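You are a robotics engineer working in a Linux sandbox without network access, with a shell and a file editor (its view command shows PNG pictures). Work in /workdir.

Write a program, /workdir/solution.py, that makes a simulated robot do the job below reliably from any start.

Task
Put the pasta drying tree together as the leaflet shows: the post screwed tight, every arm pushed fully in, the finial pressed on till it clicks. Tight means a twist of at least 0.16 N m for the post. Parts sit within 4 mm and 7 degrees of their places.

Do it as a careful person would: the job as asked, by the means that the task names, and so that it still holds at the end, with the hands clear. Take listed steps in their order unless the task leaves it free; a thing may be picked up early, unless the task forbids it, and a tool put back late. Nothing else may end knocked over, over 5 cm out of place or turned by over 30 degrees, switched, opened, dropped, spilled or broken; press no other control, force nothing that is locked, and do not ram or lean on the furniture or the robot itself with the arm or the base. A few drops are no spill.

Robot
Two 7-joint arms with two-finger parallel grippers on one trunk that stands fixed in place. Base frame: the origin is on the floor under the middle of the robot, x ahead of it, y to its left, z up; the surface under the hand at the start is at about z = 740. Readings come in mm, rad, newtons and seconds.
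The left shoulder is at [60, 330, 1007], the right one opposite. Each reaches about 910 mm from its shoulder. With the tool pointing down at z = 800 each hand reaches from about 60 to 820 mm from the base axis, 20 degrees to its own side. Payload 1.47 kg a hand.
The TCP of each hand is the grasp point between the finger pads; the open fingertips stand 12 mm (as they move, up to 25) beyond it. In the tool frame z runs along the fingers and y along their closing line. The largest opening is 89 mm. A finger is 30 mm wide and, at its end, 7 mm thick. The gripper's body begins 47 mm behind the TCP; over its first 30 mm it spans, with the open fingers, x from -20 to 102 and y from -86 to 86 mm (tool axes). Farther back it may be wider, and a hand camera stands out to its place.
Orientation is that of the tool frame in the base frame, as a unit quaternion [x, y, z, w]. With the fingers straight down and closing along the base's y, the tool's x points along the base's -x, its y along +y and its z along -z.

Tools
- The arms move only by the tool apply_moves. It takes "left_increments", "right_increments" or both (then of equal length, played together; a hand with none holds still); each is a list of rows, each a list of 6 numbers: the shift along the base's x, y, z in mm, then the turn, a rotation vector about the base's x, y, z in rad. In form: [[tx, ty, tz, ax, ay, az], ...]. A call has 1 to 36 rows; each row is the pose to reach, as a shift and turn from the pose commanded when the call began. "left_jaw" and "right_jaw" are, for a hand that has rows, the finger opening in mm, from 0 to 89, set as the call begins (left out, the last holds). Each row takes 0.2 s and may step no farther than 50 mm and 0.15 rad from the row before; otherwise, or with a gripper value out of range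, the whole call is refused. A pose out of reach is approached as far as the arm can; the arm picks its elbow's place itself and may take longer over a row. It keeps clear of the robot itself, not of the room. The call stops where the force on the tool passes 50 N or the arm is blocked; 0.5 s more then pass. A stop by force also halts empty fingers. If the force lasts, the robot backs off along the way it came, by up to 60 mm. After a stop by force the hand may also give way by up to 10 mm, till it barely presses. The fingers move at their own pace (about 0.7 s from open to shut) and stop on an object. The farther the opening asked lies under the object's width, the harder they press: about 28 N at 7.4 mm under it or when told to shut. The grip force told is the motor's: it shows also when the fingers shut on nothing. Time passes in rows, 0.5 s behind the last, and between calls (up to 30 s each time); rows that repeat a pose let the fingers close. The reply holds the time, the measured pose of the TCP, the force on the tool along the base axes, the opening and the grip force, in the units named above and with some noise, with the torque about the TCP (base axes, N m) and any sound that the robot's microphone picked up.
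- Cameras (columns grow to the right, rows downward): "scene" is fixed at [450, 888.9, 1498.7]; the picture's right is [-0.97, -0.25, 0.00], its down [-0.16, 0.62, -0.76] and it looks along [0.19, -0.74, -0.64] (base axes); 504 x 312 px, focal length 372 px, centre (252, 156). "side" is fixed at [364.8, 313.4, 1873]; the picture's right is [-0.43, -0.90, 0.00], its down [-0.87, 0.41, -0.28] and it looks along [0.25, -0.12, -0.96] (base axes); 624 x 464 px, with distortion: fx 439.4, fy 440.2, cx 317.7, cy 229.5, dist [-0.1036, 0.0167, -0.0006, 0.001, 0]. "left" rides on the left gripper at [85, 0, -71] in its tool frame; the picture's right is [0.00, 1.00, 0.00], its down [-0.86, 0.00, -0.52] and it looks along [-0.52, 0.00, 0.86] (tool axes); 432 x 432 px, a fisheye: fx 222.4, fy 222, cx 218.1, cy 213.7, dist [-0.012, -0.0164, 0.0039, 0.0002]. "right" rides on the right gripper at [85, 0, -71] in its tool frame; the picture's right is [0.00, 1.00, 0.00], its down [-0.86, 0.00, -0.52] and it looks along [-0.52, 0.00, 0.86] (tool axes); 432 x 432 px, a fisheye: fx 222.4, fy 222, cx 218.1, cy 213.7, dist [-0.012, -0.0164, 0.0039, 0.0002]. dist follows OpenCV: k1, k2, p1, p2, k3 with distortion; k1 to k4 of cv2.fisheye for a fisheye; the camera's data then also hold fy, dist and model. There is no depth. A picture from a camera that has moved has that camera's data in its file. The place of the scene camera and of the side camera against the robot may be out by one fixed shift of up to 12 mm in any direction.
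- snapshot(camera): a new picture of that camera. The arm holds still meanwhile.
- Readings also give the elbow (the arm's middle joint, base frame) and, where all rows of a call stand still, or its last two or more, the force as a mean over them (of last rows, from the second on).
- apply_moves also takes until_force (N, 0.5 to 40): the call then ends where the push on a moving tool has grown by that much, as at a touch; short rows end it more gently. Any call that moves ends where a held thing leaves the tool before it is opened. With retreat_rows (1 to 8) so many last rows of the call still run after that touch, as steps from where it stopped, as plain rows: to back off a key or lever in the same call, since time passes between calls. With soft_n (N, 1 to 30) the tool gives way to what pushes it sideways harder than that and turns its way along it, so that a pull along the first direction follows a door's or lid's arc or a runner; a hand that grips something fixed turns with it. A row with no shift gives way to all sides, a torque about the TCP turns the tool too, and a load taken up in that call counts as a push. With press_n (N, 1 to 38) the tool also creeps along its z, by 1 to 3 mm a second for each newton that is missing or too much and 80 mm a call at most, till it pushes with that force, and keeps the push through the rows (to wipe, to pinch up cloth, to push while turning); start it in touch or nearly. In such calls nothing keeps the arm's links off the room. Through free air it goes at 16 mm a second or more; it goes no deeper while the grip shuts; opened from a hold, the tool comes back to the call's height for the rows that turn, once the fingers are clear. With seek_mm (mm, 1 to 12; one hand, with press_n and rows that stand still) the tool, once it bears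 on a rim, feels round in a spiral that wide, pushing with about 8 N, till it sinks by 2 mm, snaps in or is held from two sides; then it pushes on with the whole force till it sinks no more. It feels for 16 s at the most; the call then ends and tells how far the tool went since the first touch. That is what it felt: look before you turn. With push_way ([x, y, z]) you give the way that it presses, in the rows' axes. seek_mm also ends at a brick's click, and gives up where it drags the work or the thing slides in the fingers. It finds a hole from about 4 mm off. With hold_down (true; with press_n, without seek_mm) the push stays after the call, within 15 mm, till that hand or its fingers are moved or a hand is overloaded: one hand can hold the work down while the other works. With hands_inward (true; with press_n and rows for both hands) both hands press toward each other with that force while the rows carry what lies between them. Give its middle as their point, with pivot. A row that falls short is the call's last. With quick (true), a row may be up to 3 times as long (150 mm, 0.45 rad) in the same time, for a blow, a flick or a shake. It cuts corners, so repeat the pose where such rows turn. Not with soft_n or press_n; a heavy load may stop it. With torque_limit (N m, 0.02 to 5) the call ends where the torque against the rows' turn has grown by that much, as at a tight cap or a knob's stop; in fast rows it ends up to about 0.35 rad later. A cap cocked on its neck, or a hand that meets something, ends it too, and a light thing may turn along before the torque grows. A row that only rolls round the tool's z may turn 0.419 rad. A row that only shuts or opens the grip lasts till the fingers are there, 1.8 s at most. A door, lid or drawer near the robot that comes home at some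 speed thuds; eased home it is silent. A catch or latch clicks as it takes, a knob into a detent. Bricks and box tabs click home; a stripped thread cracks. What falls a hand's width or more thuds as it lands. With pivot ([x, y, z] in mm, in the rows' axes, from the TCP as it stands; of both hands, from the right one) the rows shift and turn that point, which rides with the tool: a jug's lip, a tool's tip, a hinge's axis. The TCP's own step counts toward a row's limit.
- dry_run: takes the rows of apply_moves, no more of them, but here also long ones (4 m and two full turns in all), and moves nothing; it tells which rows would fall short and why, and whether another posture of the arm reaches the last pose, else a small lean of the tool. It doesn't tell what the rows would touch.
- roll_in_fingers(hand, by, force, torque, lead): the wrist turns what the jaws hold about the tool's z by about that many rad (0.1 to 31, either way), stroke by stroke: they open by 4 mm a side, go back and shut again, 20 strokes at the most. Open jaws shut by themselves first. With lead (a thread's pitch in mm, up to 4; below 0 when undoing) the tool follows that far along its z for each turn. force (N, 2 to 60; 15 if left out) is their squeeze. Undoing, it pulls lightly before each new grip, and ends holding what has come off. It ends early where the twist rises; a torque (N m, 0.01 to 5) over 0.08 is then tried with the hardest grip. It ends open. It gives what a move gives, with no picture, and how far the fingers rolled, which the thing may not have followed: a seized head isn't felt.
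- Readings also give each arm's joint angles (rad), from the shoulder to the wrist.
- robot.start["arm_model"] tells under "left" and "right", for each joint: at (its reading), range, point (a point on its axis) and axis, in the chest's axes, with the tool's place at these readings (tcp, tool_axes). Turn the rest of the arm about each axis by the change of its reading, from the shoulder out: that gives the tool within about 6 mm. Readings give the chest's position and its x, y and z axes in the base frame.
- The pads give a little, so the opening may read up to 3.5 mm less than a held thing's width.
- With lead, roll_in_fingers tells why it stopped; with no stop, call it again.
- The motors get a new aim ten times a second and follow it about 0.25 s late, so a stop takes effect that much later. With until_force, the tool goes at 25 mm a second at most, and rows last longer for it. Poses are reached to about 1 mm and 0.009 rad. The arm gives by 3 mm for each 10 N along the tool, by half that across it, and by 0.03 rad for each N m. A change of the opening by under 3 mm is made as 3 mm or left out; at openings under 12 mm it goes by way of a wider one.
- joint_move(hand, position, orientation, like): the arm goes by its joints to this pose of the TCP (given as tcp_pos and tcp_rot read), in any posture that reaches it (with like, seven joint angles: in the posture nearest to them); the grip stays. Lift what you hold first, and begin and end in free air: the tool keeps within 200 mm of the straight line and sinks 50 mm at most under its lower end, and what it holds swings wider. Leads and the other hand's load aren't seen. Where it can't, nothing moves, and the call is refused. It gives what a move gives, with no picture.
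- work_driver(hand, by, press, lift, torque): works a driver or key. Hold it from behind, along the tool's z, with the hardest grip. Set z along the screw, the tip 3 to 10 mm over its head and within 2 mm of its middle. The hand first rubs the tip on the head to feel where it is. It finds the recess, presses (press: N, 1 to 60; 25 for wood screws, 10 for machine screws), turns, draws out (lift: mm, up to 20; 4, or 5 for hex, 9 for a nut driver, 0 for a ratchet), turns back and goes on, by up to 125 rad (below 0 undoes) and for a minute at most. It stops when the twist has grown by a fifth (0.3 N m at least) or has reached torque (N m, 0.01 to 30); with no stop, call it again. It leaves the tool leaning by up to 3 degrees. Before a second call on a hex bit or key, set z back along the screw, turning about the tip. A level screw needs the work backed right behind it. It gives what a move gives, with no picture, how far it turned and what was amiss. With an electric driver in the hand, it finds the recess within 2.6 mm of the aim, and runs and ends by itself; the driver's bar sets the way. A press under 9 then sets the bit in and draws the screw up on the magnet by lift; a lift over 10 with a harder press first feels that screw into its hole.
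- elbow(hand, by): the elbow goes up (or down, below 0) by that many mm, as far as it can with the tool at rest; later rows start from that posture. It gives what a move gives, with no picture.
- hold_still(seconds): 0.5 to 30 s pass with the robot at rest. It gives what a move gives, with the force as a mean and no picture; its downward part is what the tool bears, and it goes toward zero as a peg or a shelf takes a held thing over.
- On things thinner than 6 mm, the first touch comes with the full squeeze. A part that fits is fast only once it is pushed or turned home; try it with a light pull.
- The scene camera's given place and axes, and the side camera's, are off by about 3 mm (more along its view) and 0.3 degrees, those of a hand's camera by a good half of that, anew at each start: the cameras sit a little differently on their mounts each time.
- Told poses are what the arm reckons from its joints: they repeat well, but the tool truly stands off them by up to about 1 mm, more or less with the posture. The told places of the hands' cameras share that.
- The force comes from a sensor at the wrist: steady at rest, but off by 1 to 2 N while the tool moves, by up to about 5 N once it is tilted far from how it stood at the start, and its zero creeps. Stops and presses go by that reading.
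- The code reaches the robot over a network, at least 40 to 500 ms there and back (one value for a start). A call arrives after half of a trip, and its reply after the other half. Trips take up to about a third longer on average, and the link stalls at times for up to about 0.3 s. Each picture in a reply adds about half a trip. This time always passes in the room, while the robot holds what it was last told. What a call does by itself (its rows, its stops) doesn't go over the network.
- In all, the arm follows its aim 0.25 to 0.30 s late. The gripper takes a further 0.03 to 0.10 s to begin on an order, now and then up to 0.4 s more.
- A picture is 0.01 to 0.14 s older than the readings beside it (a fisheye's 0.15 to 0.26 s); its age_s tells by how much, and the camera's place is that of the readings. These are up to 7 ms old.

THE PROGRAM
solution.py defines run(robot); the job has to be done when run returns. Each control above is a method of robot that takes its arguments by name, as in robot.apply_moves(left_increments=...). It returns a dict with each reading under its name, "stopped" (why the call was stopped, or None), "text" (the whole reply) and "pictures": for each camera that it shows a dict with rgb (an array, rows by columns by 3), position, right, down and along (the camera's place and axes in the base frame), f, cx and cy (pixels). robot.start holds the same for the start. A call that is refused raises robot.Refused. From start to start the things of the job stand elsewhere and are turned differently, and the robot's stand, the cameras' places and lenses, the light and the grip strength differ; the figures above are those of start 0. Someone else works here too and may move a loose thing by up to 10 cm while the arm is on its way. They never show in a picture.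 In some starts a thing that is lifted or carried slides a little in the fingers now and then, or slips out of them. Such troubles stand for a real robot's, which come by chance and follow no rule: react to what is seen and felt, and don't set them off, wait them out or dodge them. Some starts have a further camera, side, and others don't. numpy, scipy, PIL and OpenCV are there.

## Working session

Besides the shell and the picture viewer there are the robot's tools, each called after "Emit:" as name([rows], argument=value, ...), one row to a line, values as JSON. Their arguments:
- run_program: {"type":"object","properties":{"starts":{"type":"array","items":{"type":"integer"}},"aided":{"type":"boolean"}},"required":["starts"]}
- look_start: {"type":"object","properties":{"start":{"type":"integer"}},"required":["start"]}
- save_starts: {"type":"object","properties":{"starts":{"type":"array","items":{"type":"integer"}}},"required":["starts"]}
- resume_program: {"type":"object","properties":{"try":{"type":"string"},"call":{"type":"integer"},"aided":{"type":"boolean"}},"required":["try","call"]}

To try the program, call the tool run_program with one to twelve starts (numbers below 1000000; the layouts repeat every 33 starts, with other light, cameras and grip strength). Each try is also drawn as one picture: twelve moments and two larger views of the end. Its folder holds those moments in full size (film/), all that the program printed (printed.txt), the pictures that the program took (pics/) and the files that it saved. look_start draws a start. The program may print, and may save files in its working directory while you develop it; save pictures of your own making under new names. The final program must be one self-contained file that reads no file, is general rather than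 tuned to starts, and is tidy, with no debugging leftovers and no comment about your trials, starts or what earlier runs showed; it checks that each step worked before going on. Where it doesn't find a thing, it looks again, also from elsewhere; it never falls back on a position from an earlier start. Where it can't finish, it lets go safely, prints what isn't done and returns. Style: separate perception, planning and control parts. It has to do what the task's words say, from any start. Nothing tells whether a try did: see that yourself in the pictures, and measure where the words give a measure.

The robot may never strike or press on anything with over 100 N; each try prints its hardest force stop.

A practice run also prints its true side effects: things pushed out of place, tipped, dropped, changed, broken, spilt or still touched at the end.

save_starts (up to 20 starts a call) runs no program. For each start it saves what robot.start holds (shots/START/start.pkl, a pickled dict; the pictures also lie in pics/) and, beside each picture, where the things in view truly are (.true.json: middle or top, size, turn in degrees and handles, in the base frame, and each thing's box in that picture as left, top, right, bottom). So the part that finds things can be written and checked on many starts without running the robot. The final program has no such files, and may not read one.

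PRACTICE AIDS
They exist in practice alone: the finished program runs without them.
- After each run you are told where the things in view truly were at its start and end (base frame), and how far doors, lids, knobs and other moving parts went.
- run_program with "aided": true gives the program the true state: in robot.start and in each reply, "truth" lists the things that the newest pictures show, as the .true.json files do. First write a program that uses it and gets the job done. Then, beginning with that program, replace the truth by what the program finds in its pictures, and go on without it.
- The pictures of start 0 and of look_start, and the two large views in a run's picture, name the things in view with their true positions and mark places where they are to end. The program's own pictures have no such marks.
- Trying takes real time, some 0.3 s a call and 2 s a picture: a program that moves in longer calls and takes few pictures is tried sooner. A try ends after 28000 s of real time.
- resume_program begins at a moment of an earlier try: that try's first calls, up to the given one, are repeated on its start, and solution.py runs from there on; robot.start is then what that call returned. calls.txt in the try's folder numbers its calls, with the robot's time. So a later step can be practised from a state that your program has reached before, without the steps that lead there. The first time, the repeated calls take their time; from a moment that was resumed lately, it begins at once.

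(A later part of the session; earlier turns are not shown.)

```bash
cd /workdir && cat build.sh && cat dev/hooks.py && wc -l src/*.py && cat src/a_model.py
```

```text
#!/bin/sh
# ./build.sh -> clean solution.py ; ./build.sh dev -> with logging hooks
cd /workdir; cat src/[a-e]_*.py > solution.py
[ "$1" = dev ] && printf '\n\nexec(compile(open("/workdir/dev/hooks.py").read(), "hooks.py", "exec"))\n' >> solution.py
python3 -m py_compile solution.py && wc -l solution.py
# dev hooks: log, record, replay.  /workdir/dev/resume.json = {"try":..., "call":...} replays that try's replies first
import pickle as _pk, json as _js, os as _os, time as _tm, traceback as _tb, functools as _ft
np.set_printoptions(precision=1, suppress=True, linewidth=220)
_T={}; _N=[0]; _clock=[0]
def _L(*a): print(f'[{_N[0]} {_clock[0]:.0f}]',*a,flush=True)
class _Rec:
    def __init__(s,robot,replay=None,upto=None):
        s.r=robot; s.old=[]; s.f=open('rec.pkl','wb') if robot else None
        s.Refused=robot.Refused if robot else type('Refused',(Exception,),{})
        if replay:
            with open(f'/workdir/runs/{replay}/rec.pkl','rb') as f:
                try:
                    while True: s.old.append(_pk.load(f))
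                except EOFError: pass
            s.start=s.old.pop(0)
            if upto is not None: s.old=[o for o in s.old if o[3]<=upto]
        else: s.start=robot.start
        if s.f: _pk.dump(s.start,s.f)
        s.note(s.start)
    def note(s,r):
        _clock[0]=r.get('clock',_clock[0])
        if r.get('truth'): _T['all']=r['truth']
    def __getattr__(s,name):
        def call(**k):
            if s.old:
                n0,k0,r,_N[0]=s.old.pop(0)
                if n0!=name: raise SystemExit(f'replay diverged at {_N[0]}: {n0} vs {name}')
            elif s.r is None: raise SystemExit('replay ended')
            else:
                try: r=getattr(s.r,name)(**k); _N[0]+=1
                except s.Refused as e: r=str(e)
            if s.f: _pk.dump((name,k,r,_N[0]),s.f); s.f.flush()
            if isinstance(r,str): _L('REFUSED',name,r,{a:np.array(b) for a,b in k.items() if 'incr' not in a}); raise s.Refused(r)
            s.note(r)
            h=k.get('hand') or k.get('camera') or ('left' if 'left_increments' in k else 'right')
            if name=='snapshot': _L('  snap',h); _T['pic']=r['pictures'][h]
            else: _L(' ',h[0].upper(),'J' if name=='joint_move' else len(k[h+'_increments']),np.array(r[h+'_tcp_pos']),'F',np.array(r[h+'_contact_force']),'Tz',r[h+'_ft_torque'][2],'w',r[h+'_gripper_width'],*[f'{a[:6]}={b}' for a,b in k.items() if a in('until_force','press_n','seek_mm','torque_limit')],'STOP '+r['stopped'][:70] if r['stopped'] else '','HEARD '+str(r['heard']) if r.get('heard') else '',
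                *(['Jerr',np.abs(np.array(r[h+'_joint angles'])-k['like']).max().round(2)] if name=='joint_move' else []))
            return r
        return call
_NAME={'base':'round tree base','post':'post','head':'drilled head','finial':'ball finial','arm':'dowel arm'}
def _err(shape,pose):
    c=pose.point(19 if shape is BASE else shape.length/2); C=[np.array(t['centre']) for t in _T.get('all',[]) if t['name']==_NAME[shape.name]]
    return '' if not C else 'ERR '+str(min((c-x for x in C),key=length))
def _wrap(owner,name,after):
    f=owner[name] if isinstance(owner,dict) else getattr(owner,name)
    def g(*a,**k):
        r=f(*a,**k); after(r,*a,**k); return r
    owner.__setitem__(name,g) if isinstance(owner,dict) else setattr(owner,name,staticmethod(g) if isinstance(owner.__dict__[name],staticmethod) else g)
_quiet=[0]
def _fp(r,views,shape,pose,ways,pivot=None):
    if _T.get('show'): _T['show'](_N[0],views,shape,pose,r)
    if not _quiet[0]: _L('    fit',shape.name,'share %.2f'%r[1],'moved',r[0].foot-pose.foot,'turn %.1f'%np.degrees(length(r[0].axis-pose.axis)),'at',r[0].foot,_err(shape,r[0]))
_wrap(globals(),'fit_part',_fp)
_find=find_parts
def find_parts(views,shape,spots,height,lying,count=1):
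    _quiet[0]+=1; r=_find(views,shape,spots,height,lying,count); _quiet[0]-=1
    _L('    find',shape.name,round(height),*[f'| {s:.2f} {p.point(shape.length/2)[:2]} {_err(shape,p)}' for s,p in r]); return r
_wrap(globals(),'fit_hole',lambda r,v,p,k,h:_L('    hole',k,'turn %.1f rise %.1f share %.2f'%(np.degrees(r[0]-h),r[1],r[2])))
_wrap(globals(),'find_hole_pattern',lambda r,*a:_L('    pattern %.0f margin %.2f'%(np.degrees(r[0]),r[1]),[t['yaw']+180 for t in _T.get('all',[]) if 'head' in t['name']]))
_wrap(globals(),'find_mount_error',lambda r,*a:_L('    mount',r[0],'%.2f'%r[1]))
_wrap(globals(),'find_table_edges',lambda r,*a:_L('    edges',np.array(r)))
_wrap(globals(),'find_leaflet',lambda r,*a:_L('    leaflet',r))
_wrap(globals(),'find_arm_pattern',lambda r,v,w:_L('    armpattern %.0f was %.0f'%(np.degrees(r[0]),np.degrees(w.hole_heading)%360),r[1]))
_wrap(globals(),'plan_site',lambda r,w,s:_L('site',w.base.pose.foot,'->',r[0],[p.shape.name for p in r[1]],r[2]))
_wrap(Eyes,'protrusion',lambda r,s,v,a:_L('    protrusion',a.hole,r and round(r,1)))
_wrap(Eyes,'score',lambda r,s,v,p:r<0.7 and _L('    score',p.shape.name,'%.2f'%r))
_wrap(Job,'push_in',lambda r,h,*a:_L('    short %.1f'%r,h.part.shape.name))
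def _before(owner,name,say):
    f=getattr(owner,name)
    def g(*a,**k): _L(*say(*a,**k)); return f(*a,**k)
    setattr(owner,name,g)
_before(Job,'close_on',lambda s,g,drag=None:('GRASP',g.hand.side,g.part.shape.name,g.part.middle,'tilt',g.hold.tilt,'drop',g.hold.drop,'sense',g.hold.sense,'cost %.1f'%g.cost))
for _n in('take_stock','stand_post','screw_post','fit_head','fit_arm','fit_finial','finish','tighten','shift'): _before(Job,_n,lambda s,*a,_n=_n,**k:('==',_n))
_run=run
def run(robot):
    cfg=_js.load(open('/workdir/dev/resume.json')) if 'arm_model' not in robot.start else {}
    _run(_Rec(robot,cfg.get('try'),cfg.get('call')))
   310 src/a_model.py
   606 src/b_perception.py
   519 src/c_planning.py
   147 src/d_control.py
   554 src/e_task.py
  2136 total
"""Assemble a wooden pasta drying tree with a two-armed robot.

The program has five parts: the model of the kit and the gripper, perception,
planning, control, and the job itself. Lengths are in mm, angles in rad, and
places in the robot's base frame unless a name says otherwise.
"""
import copy
import heapq
import itertools
from collections import Counter
from dataclasses import dataclass

import cv2
import numpy as np
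from scipy.spatial.distance import cdist
from scipy.spatial.transform import Rotation

# =============================================================================
# Model: geometry helpers, the kit and the gripper
# =============================================================================

X, Y, UP = np.eye(3)
SIDES = ("left", "right")


class Setback(Exception):
    """A step did not work out; it may be tried again."""


def unit(vector):
    vector = np.asarray(vector, float)
    return vector / (np.linalg.norm(vector, axis=-1, keepdims=True) + 1e-12)


def length(vector):
    return np.linalg.norm(vector, axis=-1)


def wrap(angle):
    return (angle + np.pi) % (2 * np.pi) - np.pi


def ramp(value, low, high):
    return np.clip((value - low) / (high - low), 0.0, 1.0)


def level(heading):
    """The horizontal unit vector with this heading."""
    return np.stack([np.cos(heading), np.sin(heading), np.zeros_like(heading)], -1)


def heading_of(vector):
    return np.arctan2(vector[..., 1], vector[..., 0])


def at_height(point, z):
    return np.array([point[0], point[1], z])


def turn(vector):
    return Rotation.from_rotvec(vector).as_matrix()


def turn_vector(rotation):
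    return Rotation.from_matrix(rotation).as_rotvec()


def turn_onto(start, goal):
    """The shortest rotation that takes one direction to another."""
    normal = np.cross(start, goal)
    return turn(unit(normal) * np.arctan2(length(normal), start @ goal))


def frame(z, y):
    """The rotation with this z axis and a y axis as near to y as may be."""
    x, z = np.broadcast_arrays(unit(np.cross(y, z)), unit(z))
    return np.stack([x, np.cross(z, x), z], -1)


def pointing(heading, tilt):
    """A hand that leans from straight down toward its camera's heading (or away, below 0)."""
    return frame(level(heading) * np.sin(tilt) - UP * np.cos(tilt), level(heading - np.pi / 2))


@dataclass(frozen=True, eq=False)
class Pose:
    """Where a turned part is: the middle of its foot and the direction of its axis."""
    foot: np.ndarray
    axis: np.ndarray

    def point(self, along):
        return self.foot + np.multiply.outer(along, self.axis)

    def moved(self, rotation, shift):
        return Pose(rotation @ self.foot + shift, rotation @ self.axis)

    def seen_from(self, rotation, origin):
        return Pose(rotation.T @ (self.foot - origin), rotation.T @ self.axis)

    def shifted(self, shift):
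        return Pose(self.foot + shift, self.axis)

    def reversed(self, span):
        return Pose(self.point(span), -self.axis)

    @property
    def upright(self):
        return self.axis[2] > 0.9

    @property
    def rotation(self):
        return frame(self.axis, Y if self.upright else UP)


class Shape:
    """A turned part, made of convex pieces that are each a list of (height, radius)."""

    def __init__(self, name, colour, *pieces):
        self.name, self.colour = name, colour
        self.pieces = [np.array(piece, float) for piece in pieces]
        self.length, self.radius = np.vstack(self.pieces).max(0)

    def radius_at(self, along):
        return np.max([np.interp(along, *piece.T, left=0, right=0) for piece in self.pieces], 0)

    def clouds(self, pose):
        """For each piece, points whose convex hull it is."""
        angles = np.linspace(0, 2 * np.pi, 96 if self.radius > 50 else 48, endpoint=False)
        ring = level(angles) @ turn_onto(UP if pose.axis[2] > 0 else -UP, pose.axis).T
        return [np.vstack([pose.point(along) + radius * ring for along, radius in piece])
                for piece in self.pieces]


TABLE = 740.0
BASE = Shape("base", "pale", [(4, 95), (21, 95), (26, 89)])
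POST = Shape("post", "pale", [(0, 21), (16, 21), (22, 18)], [(22, 18), (88, 18)],
             [(88, 18), (94, 21), (110, 21)], [(110, 11), (131, 11), (134, 8)])
HEAD = Shape("head", "dark", [(0, 21), (162, 21)], [(162, 5), (172, 5)])
FINIAL = Shape("finial", "pale", [(0, 13), (5, 13)],
               [(20 - 16 * np.cos(a), 16 * np.sin(a)) for a in np.linspace(0.5, np.pi, 11)])
DOWEL = Shape("arm", "pale", [(0, 4.5), (1.5, 6), (158.5, 6), (160, 4.5)])

BASE_TOP = TABLE + 26
SHOULDER = BASE_TOP + 110            # of the screwed-in post; the head stands on it
HEAD_TOP = SHOULDER + 162
THREAD_TURNS, THREAD_LENGTH = 4, 5.0
STUD_LENGTH, TENON_LENGTH, PEG_LENGTH = 12.0, 24.0, 10.0
HOLE_HEIGHTS = 35.5 + 16.0 * np.arange(8)           # over the head's foot
HOLE_ANGLES = np.radians(135.0) * np.arange(8)      # from the lowest hole
HOLE_RADIUS, HOLE_DEPTH = 6.5, 30.0
ARM_START = HEAD.radius - HOLE_DEPTH                # inner end of a fitted arm, from the axis
ARM_DROOP = 0.033                                   # of a fitted arm, by the play in its hole
REST_HEIGHT = TABLE + 20                            # of an arm's axis on its rest
LEAFLET_WIDTH, LEAFLET_HEIGHT, LEAFLET_LEAN = 420.0, 265.0, 134.0

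# How each part can rest: the height of its middle and whether it lies. The usual way comes first.
RESTING = {
    BASE: [(TABLE + 13, False)],
    HEAD: [(TABLE + 86, False), (TABLE + 21, True)],
    POST: [(TABLE + 21, True), (TABLE + 67, False)],
    DOWEL: [(REST_HEIGHT, True), (TABLE + 6, True), (BASE_TOP + 6, True)],
    FINIAL: [(TABLE + 18, False), (TABLE + 16, True), (BASE_TOP + 18, False), (BASE_TOP + 16, True)],
}

FINGER_WIDTH, FINGER_THICKNESS = 30.0, 7.0
CAMERA_IN_TOOL = np.array([85.0, 0.0, -71.0])
CAMERA_TILT = np.radians(31)         # of a hand whose camera looks straight down


def fingertip(opening):
    """How far the fingertips stand beyond the TCP; they swing on links as they shut."""
    return np.sqrt(55.0 ** 2 - (opening / 2 - 9) ** 2) - 30.0


def finger_balls(opening):
    """Balls (x, y, z, radius) in the tool frame that cover the fingers and their links."""
    y, z = opening / 2, fingertip(opening)
    one = [(x, y + 3.5, z - 3.5, 3.5) for x in (-12, -4, 4, 12)]
    one += [(x, y + 6, z - back, 6) for x in (-9.5, 0, 9.5) for back in (13, 23, 33)]
    one += [(0, y + 14, z - 46, 14), (0, y + 26, z - 61, 16), (0, y / 2 + 36, z / 2 - 76, 18)]
    return np.vstack([one, np.multiply(one, (1, -1, 1, 1))])


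BODY_BALLS = np.array([(0, y, -64, 22) for y in (-36, -12, 12, 36)]
                      + [(0, -24, -102, 40), (0, 24, -102, 40), (0, 0, -145, 48)], float)
CAMERA_BALLS = np.array([(86, 0, -78, 23), (66, 0, -106, 14), (48, 0, -124, 14)], float)


def hand_balls(opening):
    return np.vstack([finger_balls(opening), BODY_BALLS, CAMERA_BALLS])


def part_balls(shape, pose):
    along = np.linspace(shape.radius, shape.length - shape.radius, int(shape.length / shape.radius / 1.5) + 1)
    return np.column_stack([pose.point(along), np.full(len(along), 1.2 * shape.radius)])


def place_balls(balls, rotation, position):
    """Balls of the tool frame in the base frame; the poses may be stacked."""
    centres = balls[:, :3] @ np.swapaxes(rotation, -1, -2) + position[..., None, :]
    return np.concatenate([centres, np.broadcast_to(balls[:, 3:], centres.shape[:-1] + (1,))], -1)


@dataclass(frozen=True, eq=False)
class Solid:
    """A box (three half sizes) or a cylinder about its z (radius, half length), with the room it needs."""
    centre: np.ndarray
    rotation: np.ndarray
    half: tuple
    room: float

    def gap(self, balls):
        local = (balls[..., :3] - self.centre) @ self.rotation
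        if len(self.half) == 2:
            local = np.stack([length(local[..., :2]), local[..., 2]], -1)
        over = np.abs(local) - self.half
        return length(np.maximum(over, 0)) + np.minimum(over.max(-1), 0) - balls[..., 3] - self.room


@dataclass(eq=False)
class Part:
    shape: Shape
    pose: Pose = None               # None while its place is not known
    state: str = "loose"            # or "held", or "fitted"
    hole: int = None                # of a fitted arm
    astray: bool = False            # whether it may rest in an unusual way

    def lose(self):
        self.state, self.pose, self.hole, self.astray = "loose", None, None, True

    @property
    def middle(self):
        return self.pose.point(self.shape.length / 2)

    def solids(self, room):
        return [Solid(self.pose.point((piece[0, 0] + piece[-1, 0]) / 2), self.pose.rotation,
                      (piece[:, 1].max(), (piece[-1, 0] - piece[0, 0]) / 2), room)
                for piece in self.shape.pieces]


class World:
    """What is known of the table and the things on it."""

    def __init__(self):
        self.front, self.wall, self.slope = 300.0, 950.0, 0.0
        self.leaflet = None
        self.base, self.post, self.head, self.finial = (Part(shape) for shape in (BASE, POST, HEAD, FINIAL))
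        self.arms = [Part(DOWEL) for _ in HOLE_HEIGHTS]
        self.slots = []             # poses of arms on the rests, also of those taken since
        self.hole_heading = None    # of the lowest hole in the fitted head

    @property
    def kit(self):
        return [self.base, self.head, self.post, *self.arms, self.finial]

    def parts(self, *states):
        return [part for part in self.kit if part.state in states and part.pose is not None]

    def tree(self):
        return [self.base] + self.parts("fitted")

    def fitted_arms(self):
        return [arm for arm in self.arms if arm.state == "fitted"]

    def on_axis(self, z):
        return at_height(self.base.pose.foot, z)

    def arm_pose(self, hole, heading):
        """The pose of an arm that is fully in this hole while the hole has this heading."""
        return Pose(self.on_axis(SHOULDER + HOLE_HEIGHTS[hole]) + ARM_START * level(heading), level(heading))

    def place_tree(self, middle):
        """Put the base here, and with it all that is fitted to it."""
        self.base.pose = Pose(at_height(middle, TABLE), UP)
        for part, z in ((self.post, BASE_TOP), (self.head, SHOULDER), (self.finial, HEAD_TOP)):
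            if part.state == "fitted":
                part.pose = Pose(self.on_axis(z), UP)
        self.turn_head(self.hole_heading)

    def turn_head(self, hole_heading):
        self.hole_heading = hole_heading
        for arm in self.fitted_arms():
            arm.pose = self.arm_pose(arm.hole, hole_heading + HOLE_ANGLES[arm.hole])

    def inside_table(self, spots):
        """How far spots are from the table's front edge and from the wall."""
        x = spots[..., 0] - self.slope * spots[..., 1]
        return np.minimum(x - self.front, self.wall - x)

    def rests(self):
        solids = []
        for slot in self.slots:
            rotation, middle = frame(UP, np.cross(UP, slot.axis)), slot.point(DOWEL.length / 2)
            solids.append(Solid(at_height(middle, TABLE), rotation, (56, 24, 5), 0.5))
            solids += [Solid(at_height(middle + side * slot.axis, TABLE), rotation, (7, 24, 21), 1.5)
                       for side in (-56, 56)]
        return solids

    def furniture(self):
        solids = [Solid(np.array([self.wall + 500, 0, TABLE]), turn(-np.arctan(self.slope) * UP),
                        (500, 2000, 2000), 25)]
        if self.leaflet is not None:
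            edge, heading = self.leaflet
            rise = LEAFLET_LEAN * level(heading) + LEAFLET_HEIGHT * UP
            rotation = frame(rise, level(heading + np.pi / 2))
            solids.append(Solid(edge + rise / 2 + 50 * rotation[:, 0], rotation,
                                (50, LEAFLET_WIDTH / 2, length(rise) / 2), 10))
        return solids
```

```bash
cd /workdir && sed -n 1,420p src/b_perception.py
```

```text
# =============================================================================
# Perception
# =============================================================================

class View:
    """One picture: its projection, its colour classes, and what is hidden in it."""

    def __init__(self, picture, mount_error=0.0):
        left, _, right = np.linalg.svd(np.array([picture[key] for key in ("right", "down", "along")], float))
        self.axes = left @ right
        self.position = np.array(picture["position"], float) + mount_error
        self.focal = np.array([picture["f"], picture.get("fy", picture["f"])])
        self.centre = np.array([picture["cx"], picture["cy"]]) - 0.5
        self.fisheye = picture.get("model") == "fisheye"
        self.dist = np.array(picture.get("dist", np.zeros(5)), float)
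        rgb = picture["rgb"].astype(np.float32) + 2
        self.clear = np.ones(rgb.shape[:2], np.float32)
        if self.fisheye:
            rows, columns = np.indices(self.clear.shape)
            self.clear[np.hypot(columns - self.centre[0], rows - self.centre[1]) > 1.1 * self.focal[0]] = 0
        self.maps = self.colour_maps(rgb)

    @staticmethod
    def colour_maps(rgb):
        """Colour measures relative to the table, which is the greenest large thing in view."""
        smooth = cv2.GaussianBlur(rgb, (0, 0), 0.7)
        tint = np.log(smooth[..., ::2] / smooth[..., 1:2])
        lit = (smooth[..., 1] > 35) & (smooth.max(-1) < 250)
        tints, greens = tint[lit][::5], smooth[lit][::5, 1]
        like = tints.sum(1) <= np.percentile(tints.sum(1), 15)
        for _ in range(4):
            table = np.median(tints[like], 0)
            distance = length(tints - table)
            like = distance <= max(0.08, distance.min())
        table_green = np.median(greens[like])
        red, blue = np.moveaxis(tint - table, -1, 0)
        light = np.log(smooth[..., 1] / table_green)
        warm = red - blue
        dark = ramp(warm, 0.4, 0.6) * ramp(light, -0.3, -0.6) * ramp(red, 0.25, 0.4)
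        ground = ramp(warm, 0.28, 0.14) * ramp(red, 0.13, 0.07)
        maps = {
            "pale": ramp(warm, 0.14, 0.28) * ramp(red, 0.07, 0.15) * ramp(light, -1.3, -0.9) * (1 - dark),
            "dark": dark,
            "around pale": ground,
            "around dark": 1 - dark,
            "table": ground * ramp(blue, 0.16, 0.09),
            "white": ramp(light, 0.15, 0.35) * ramp(warm, 0.2, 0.1) * ramp(red, 0.02, 0.08),
            "pale edge": (rgb[..., 0] - rgb[..., 2] * np.exp(table[0] - table[1])) / table_green,
            "dark edge": (rgb[..., 0] * np.exp(-table[0]) - 1.8 * rgb[..., 1]) / table_green,
            "gloom": -rgb.mean(-1) / table_green,
            "shade": -np.log(rgb.mean(-1) + 4),
        }
        return {name: image.astype(np.float32) for name, image in maps.items()}

    def project(self, points):
        x, y, z = np.moveaxis((points - self.position) @ self.axes.T, -1, 0)
        k = self.dist
        if self.fisheye:
            off = np.hypot(x, y) + 1e-9
            angle = np.minimum(np.arctan2(off, z), 1.5)
            a2 = angle * angle
            scale = angle * (1 + a2 * (k[0] + a2 * (k[1] + a2 * (k[2] + a2 * k[3])))) / off
            x, y = x * scale, y * scale
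        else:
            x, y = x / np.maximum(z, 1), y / np.maximum(z, 1)
            r2 = np.minimum(x * x + y * y, 1.5)
            scale = 1 + r2 * (k[0] + r2 * (k[1] + r2 * k[4]))
            x, y = (x * scale + 2 * k[2] * x * y + k[3] * (r2 + 2 * x * x),
                    y * scale + 2 * k[3] * x * y + k[2] * (r2 + 2 * y * y))
        return np.stack([x, y], -1) * self.focal + self.centre

    def read(self, name, pixels):
        """A colour measure at these pixels, and whether each of them is in sight."""
        flat = pixels.reshape(-1, 2).astype(np.float32)
        grid = np.resize(flat, (len(flat) // 1024 + 1, 1024, 2))
        value, clear = (cv2.remap(image, grid, None, cv2.INTER_LINEAR).ravel()[:len(flat)]
                        for image in (self.maps[name], self.clear))
        return value.reshape(pixels.shape[:-1]), clear.reshape(pixels.shape[:-1]) > 0.99

    def pixel_size(self, points):
        return length(points - self.position) / self.focal[0]

    def hide_balls(self, balls):
        distances = length(balls[:, :3] - self.position)
        ahead = (balls[:, :3] - self.position) @ self.axes[2] > 0
        for ball, distance in zip(balls[ahead], distances[ahead]):
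            if distance > ball[3]:
                radius = self.focal[0] * np.arcsin(ball[3] / distance) + 2
                cv2.circle(self.clear, tuple(int(v) for v in self.project(ball[:3])), int(radius), 0, -1)

    def without(self, clouds):
        """The same view with these convex pieces hidden too."""
        view = copy.copy(self)
        view.clear = self.clear.copy()
        for cloud in clouds:
            if ((cloud - self.position) @ self.axes[2]).max() > 0:
                loop = np.round(self.project(self.outline(cloud))).astype(np.int32)
                cv2.fillPoly(view.clear, [loop], 0)
                cv2.polylines(view.clear, [loop], True, 0, 3)
        return view

    def outline(self, cloud):
        """Points on the contour of a convex piece, in order and about three pixels apart."""
        rays = unit(cloud - self.position)
        middle = unit(rays.mean(0))
        local = rays @ frame(middle, self.axes[1])
        flat = local[:, :2] / np.maximum(local[:, 2:], 0.05)
        hull = cv2.convexHull(flat.astype(np.float32), returnPoints=False)[:, 0]
        hull = np.append(hull, hull[0])
        run = np.append(0, np.cumsum(length(np.diff(rays[hull], axis=0)))) * self.focal[0]
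        stops = np.linspace(0, run[-1], max(24, int(run[-1] / 3)), endpoint=False)
        return np.column_stack([np.interp(stops, run, column) for column in cloud[hull].T])

    def normals(self, loop):
        """The pixels of a closed contour and its outward normals in the picture."""
        pixels = self.project(loop)
        along = unit(np.roll(pixels, -1, 0) - np.roll(pixels, 1, 0))
        normals = along[:, ::-1] * (1, -1)
        return pixels, normals * np.sign(np.sum(normals * (pixels - pixels.mean(0))))

    def contour(self, clouds):
        """Points and normals of the common contour of several convex pieces."""
        loops = [self.outline(cloud) for cloud in clouds]
        polygons = [self.project(loop).astype(np.float32) for loop in loops]
        points, normals = [], []
        for index, loop in enumerate(loops):
            pixels, outward = self.normals(loop)
            free = [all(cv2.pointPolygonTest(polygon, tuple(pixel), False) < 0
                        for other, polygon in enumerate(polygons) if other != index)
                    for pixel in pixels + 1.5 * outward]
            points.append(loop[free])
            normals.append(outward[free])
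        return np.vstack(points), np.vstack(normals)

    def edges(self, name, points, normals, reach, least):
        """How far along each normal a measure drops; whether it does; whether that is in sight."""
        steps = np.arange(-reach - 2.5, reach + 2.6, 0.5)
        pixels = self.project(points)
        along = normals[:, None, ::-1] * (1, -1)
        line = pixels[:, None] + steps[:, None] * normals[:, None]
        value, clear = self.read(name, np.stack([line - along, line, line + along]))
        value, clear = value.mean(0), clear.all(0)
        drop = value[:, 3:-7] - value[:, 7:-3]
        usable = clear[:, :-10] & clear[:, 5:-5] & clear[:, 10:]
        best = np.argmax(drop * usable * np.exp(-0.5 * (steps[5:-5] / reach) ** 2), 1)
        rows = np.arange(len(points))
        window = best[:, None] + np.arange(11)
        slope = np.maximum(-np.diff(value[rows[:, None], window]), 0) ** 2 + 1e-12
        offsets = (slope * (steps[window[:, 1:]] - 0.25)).sum(1) / slope.sum(1)
        in_sight = usable[:, usable.shape[1] // 2]
        return offsets, in_sight & usable[rows, best] & (drop[rows, best] > least), in_sight


def freedom(shifts=(), turns=()):
    """The ways in which a fit may move a thing: vectors as long as the spread expected."""
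    return np.array([np.append(v, np.zeros(3)) for v in shifts] + [np.append(np.zeros(3), v) for v in turns])


def align(views, contour, pivot, ways, measure, least=0.06, reaches=(7, 4, 2.5, 2.5), swell=0.7):
    """Move a contour onto the edges in the views; blur may swell or shrink it by some pixels.

    contour(view, rotation, shift) gives its points and normals after a rigid move.
    Returns the move, and the share of the contour in sight that then lies on edges.
    """
    amounts = np.zeros(len(ways) + 1)

    def move():
        step = amounts[:-1] @ ways
        rotation = turn(step[3:])
        return rotation, pivot + step[:3] - rotation @ pivot

    for reach in reaches:
        slopes, errors, in_sight = [], [], 0
        for view in views:
            points, normals = contour(view, *move())
            offsets, found, seen = view.edges(measure, points, normals, reach, least)
            in_sight += seen.sum()
            points, normals = points[found], normals[found]
            drift = ways[:, None, :3] + np.cross(ways[:, None, 3:], points - pivot)
            flow = (view.project(points + 1e-3 * drift) - view.project(points)) / 1e-3
            slopes.append(np.column_stack([(flow * normals).sum(-1).T, np.full(len(points), swell)]))
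            errors.append(offsets[found] - swell * amounts[-1])
        slopes, errors = np.vstack(slopes), np.concatenate(errors)
        step = np.zeros(len(amounts))
        for scale in np.geomspace(reach, max(0.5, reach / 6), 8):
            weights = 0.5 / (1 + ((errors - slopes @ step) / scale) ** 2) ** 2
            step = np.linalg.solve(slopes.T * weights @ slopes + np.eye(len(amounts)),
                                   slopes.T * weights @ errors - amounts)
        amounts += step
    agreeing = (np.abs(errors - slopes @ step) < 1.2).sum()
    return *move(), agreeing / in_sight if agreeing >= 10 else 0.0


def fit_part(views, shape, pose, ways, pivot=None):
    """A part's pose refined on its outline, and the share of the outline that bears it out."""
    pivot = pose.point(shape.length / 2) if pivot is None else pivot
    reach = np.clip(7 / min(view.pixel_size(pivot) for view in views), 7, 14)
    rotation, shift, share = align(views, lambda view, *move: view.contour(shape.clouds(pose.moved(*move))),
                                   pivot, ways, shape.colour + " edge", reaches=(reach, 0.6 * reach, 3.5, 2.5, 2.5))
    return pose.moved(rotation, shift), share


def fit_resting(views, shape, pose):
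    """Refine a part that keeps its height and its slope."""
    return fit_part(views, shape, pose, freedom([10 * X, 10 * Y], [] if pose.upright else [0.15 * UP]))


def find_mount_error(pictures):
    """How far a hand's camera sits from its told place, in the tool frame, from the fingers' outline.

    pictures: (picture, tool rotation, tool position, opening) of an empty, wide open hand.
    """
    views, clouds = [], {}
    for picture, rotation, position, opening in pictures:
        view = View(picture)
        view.position, view.axes = rotation.T @ (view.position - position), view.axes @ rotation
        tip, inner = fingertip(opening), opening / 2 + 0.35
        corners = np.array(list(itertools.product((-FINGER_WIDTH / 2, FINGER_WIDTH / 2),
                                                  (inner, inner + FINGER_THICKNESS), (tip - 30, tip))))
        views.append(view)
        clouds[view] = [corners, corners * (1, -1, 1)]

    def contour(view, _, shift):
        points, normals = view.contour([cloud + shift for cloud in clouds[view]])
        keep = points[:, 2] - shift[2] > np.where(points[:, 0] - shift[0] < 0, -8, 6)
        return points[keep], normals[keep]

    _, shift, share = align(views, contour, np.zeros(3), freedom(3 * np.eye(3)), "gloom", 0.1,
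                            reaches=(12, 8, 4, 2.5, 2.5), swell=0)
    return -shift, share


def match(views, shape, middles, axes):
    """How well the colours bear out a part at each of many poses: 1 at best."""
    slender = shape.length > 3 * shape.radius
    half = shape.length / 2
    stations = np.linspace(-half + 5, half - 5, 8) if slender else np.zeros(1)
    angles = np.linspace(0, np.pi, 5 if slender else 9)[1:-1]
    total, weight, most = 0.0, 1e-6, 0.0
    for view in views:
        sight = unit(middles - view.position)
        across = unit(np.cross(axes, sight))
        ahead, cap = np.cross(sight, across), np.cross(axes, across)
        cap *= np.sign((cap * ahead).sum(-1, keepdims=True))
        rim, outward, depth = [], [], []
        for station, side in itertools.product(stations, (-1, 1)):
            radius = shape.radius_at(half + station)
            rim.append(middles + station * axes + side * radius * across)
            outward.append(side * across)
            depth.append(min(radius, 9))
        for angle, end in itertools.product(angles, (-1, 1)):
            radius = shape.radius_at(half + end * (half - 5))
            rim.append(middles + end * (half - 2) * axes
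                       + radius * (np.cos(angle) * across + end * np.sin(angle) * cap))
            outward.append(np.cos(angle) * across + end * np.sin(angle) * ahead)
            depth.append(min(radius, 9))
        rim, outward = np.array(rim), np.array(outward)
        gap = 4 + 1.5 * view.pixel_size(middles)[:, None]
        inner, inner_seen = view.read(shape.colour, view.project(rim - np.array(depth)[:, None, None] * outward))
        outer, outer_seen = view.read("around " + shape.colour, view.project(rim + gap * outward))
        score = ((inner * inner_seen).sum(0) / (inner_seen.sum(0) + 0.3)
                 * (outer * outer_seen).sum(0) / (outer_seen.sum(0) + 0.3))
        seen = (inner_seen & outer_seen).mean(0)
        total, weight, most = total + score * seen ** 2, weight + seen ** 2, np.maximum(most, seen)
    return total / weight * ramp(most, 0.2, 0.55)


def search(views, shape, spots, height, lying, count=1):
    """The best poses, with their scores, of a part whose middle is at this height over one of the spots."""
    middles = np.column_stack([spots, np.full(len(spots), height)])
    coloured = np.zeros(len(middles), bool)
    for view in views:
        value, seen = view.read(shape.colour, view.project(middles))
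        coloured |= seen & (value > 0.5)
    headings = np.radians(np.arange(0, 180 if shape is DOWEL else 360, 6.0)) if lying else np.zeros(1)
    middles = middles[coloured]

    def scores(points, turns):
        return match(views, shape, points, level(turns) if lying else np.tile(UP, (len(points), 1)))

    found = []
    if len(middles):
        rough = np.array([scores(middles, np.full(len(middles), heading)) for heading in headings])
        best, best_heading = rough.max(0), headings[rough.argmax(0)]
        nudges = np.array(list(itertools.product((-3, -1.5, 0, 1.5, 3), (-3, -1.5, 0, 1.5, 3), (0,),
                                                 (-0.06, -0.03, 0, 0.03, 0.06) if lying else (0,))))
        while len(found) < count + 2 and best.max() > 0.15:
            index = best.argmax()
            points, turns = middles[index] + nudges[:, :3], best_heading[index] + nudges[:, 3]
            fine = scores(points, turns)
            pick = np.argmax(fine - 0.002 * length(nudges))
            axis = level(turns[pick]) if lying else UP
            found.append((float(fine[pick]), Pose(points[pick] - shape.length / 2 * axis, axis)))
            offsets = middles - points[pick]
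            along = np.clip(offsets @ axis, -shape.length / 2, shape.length / 2)
            best[length(offsets - along[:, None] * axis) < shape.radius + 8] = 0
    return sorted(found, key=lambda item: -item[0])[:count]


def grid(x_range, y_range, step):
    return np.stack(np.meshgrid(np.arange(*x_range, step), np.arange(*y_range, step), indexing="ij"), -1)


def find_parts(views, shape, spots, height, lying, count=1):
    """Poses of a part, best first, with a score; its middle is at this height over one of the spots."""
    found = []
    for score, pose in search(views, shape, spots, height, lying, count):
        if score > 0.4:
            pose, share = fit_resting(views, shape, pose)
            if share > 0.35:
                found.append((score + share, pose))
    return sorted(found, key=lambda item: -item[0])


def find_table_edges(views):
    """The table's front edge and the wall behind it, as x at y = 0, and their common slope dx/dy."""
    spots = grid((200, 1300), (-360, 361), 6.0)
    points = np.concatenate([spots, np.full(spots.shape[:2] + (1,), TABLE)], -1)
    votes = seen_by = 0
    for view in views:
        value, seen = view.read("table", view.project(points))
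        votes, seen_by = votes + value * seen, seen_by + seen
    bare = cv2.blur((votes / np.maximum(seen_by, 1)).astype(np.float32), (1, 3)) > 0.45
    seen = cv2.erode((seen_by > 0).astype(np.uint8), np.ones((7, 1))) > 0
    rises = np.diff(bare.astype(int), axis=0) * seen[1:]
    edges = []
    for slope in np.linspace(-0.15, 0.15, 31):
        bins = np.round((spots[1:, :, 0] - 3 - slope * spots[1:, :, 1]) / 6).astype(int)
        counts = np.convolve(np.bincount(bins.ravel(), rises.ravel()), (0.7, 1, 0.7), "same")
        xs = 6.0 * np.arange(len(counts))
        front, back = np.argmax(counts * (xs < 600)), np.argmax(-counts * (xs > 750))
        edges.append((counts[front] - counts[back], xs[front], xs[back], slope))
    return max(edges)[1:]


def find_leaflet(views):
    """The middle of the leaflet's lower front edge and the heading toward its back, or None."""
    spots = grid((550, 1000), (-600, 601), 6.0).reshape(-1, 2)
    middles = np.column_stack([spots, np.full(len(spots), TABLE)])
    half, lean = LEAFLET_WIDTH / 2, LEAFLET_LEAN / LEAFLET_HEIGHT
    across = np.linspace(-half + 12, half - 12, 13)
    sheet = np.array([(lean * z, y, z) for y in across for z in (10, 30)])
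    before = np.array([(-12, y, 0) for y in across])
    beside = np.array([(lean * 8, y, 8) for y in (-half - 14, half + 14)])

    def whiteness(points):
        readings = [view.read("white", view.project(points)) for view in views]
        return sum(value * seen for value, seen in readings) / (sum(seen for _, seen in readings) + 0.05)

    middles = middles[(whiteness(middles + (5, 0, 10)) > 0.4) & (whiteness(middles - 15 * X) < 0.6)]
    best = (0.3, None)
    for heading in np.radians(np.arange(-25, 25.1, 1.5)) if len(middles) else ():
        on, front, ends = (whiteness(middles[:, None] + probes @ turn(heading * UP).T).mean(1)
                           for probes in (sheet, before, beside))
        score = on * (1 - front) * (1 - 0.9 * ends)
        if score.max() > best[0]:
            best = (score.max(), (middles[score.argmax()], heading))
    return best[1]


def head_surface(pose, angles, heights):
    """Points on the upright head, and the surface's normals there."""
    normals = level(angles) @ turn_onto(UP, pose.axis).T
    return pose.point(heights) + HEAD.radius * normals, normals


def find_hole_pattern(view, pose):
    """The heading of the head's lowest hole, and how far it stands out from the other headings."""
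    step = np.radians(2.5)
    angles, heights = np.meshgrid(np.arange(144) * step, np.arange(18.0, 160.0))
    points, normals = head_surface(pose, angles, heights)
    shade, seen = view.read("shade", view.project(points))
    seen &= (unit(view.position - points) * normals).sum(-1) > 0.25
    shade = np.ma.array(shade, mask=~seen)
    # The grain runs lengthwise, so each line of the surface is measured against its own trend.
    shade -= np.ma.median(shade, 0)
    trend = np.ma.median(shade, 1)
    rows = ~np.ma.getmaskarray(trend)
    if rows.sum() < 30:
        return 0.0, 0.0
    shade -= np.polyval(np.polyfit(heights[rows, 0], trend[rows], 2), heights)
    marked = ramp(np.abs(shade.filled(0)), 0.1, 0.3) - 0.35 * seen
    mouths = np.zeros(angles.shape)
    for height, angle in zip(HOLE_HEIGHTS, HOLE_ANGLES):
        mouths += np.hypot(heights - height, HEAD.radius * wrap(angles - angle)) < HOLE_RADIUS
    scores = np.array([(marked * np.roll(mouths, index, 1)).sum() for index in range(144)])
    best = scores.argmax()
    others = scores[np.abs(wrap((np.arange(144) - best) * step)) > 0.5]
    return best * step, (scores[best] - max(others.max(), 0)) / (mouths.sum() / 8)


def fit_hole(view, pose, hole, heading):
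    """A hole's heading and rise against its expected height, from the upper edge of its mouth."""
    around = np.linspace(0, 2 * np.pi, 48, endpoint=False)
    mouth, _ = head_surface(pose, heading + np.arcsin(HOLE_RADIUS * np.cos(around) / HEAD.radius),
                            HOLE_HEIGHTS[hole] + HOLE_RADIUS * np.sin(around))
    upper = np.sin(around) > 0.1

    def contour(view, rotation, shift):
        loop = mouth @ rotation.T + shift
        return loop[upper], view.normals(loop)[1][upper]

    pivot = pose.point(HOLE_HEIGHTS[hole])
    rotation, shift, share = align([view], contour, pivot, freedom([1.5 * UP], [0.15 * pose.axis]), "shade", 0.08)
    rise = (rotation @ pivot + shift - pivot)[2]
    return heading + turn_vector(rotation) @ pose.axis, rise, share


def find_arm_pattern(views, world):
    """The heading of the head's lowest hole from the arms fitted so far, and how well each arm shows."""
    headings = np.radians(np.arange(0, 360, 1.5))
    scores = []
    for arm in world.fitted_arms():
        outward = level(headings + HOLE_ANGLES[arm.hole])
        middles = world.on_axis(arm.pose.foot[2]) + (ARM_START + DOWEL.length / 2) * outward
        scores.append(match(views, DOWEL, middles, outward))
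    best = np.argmax(np.mean(scores, 0) - 0.04 * np.abs(wrap(headings - world.hole_heading)))
    return headings[best], np.array(scores)[:, best]
```

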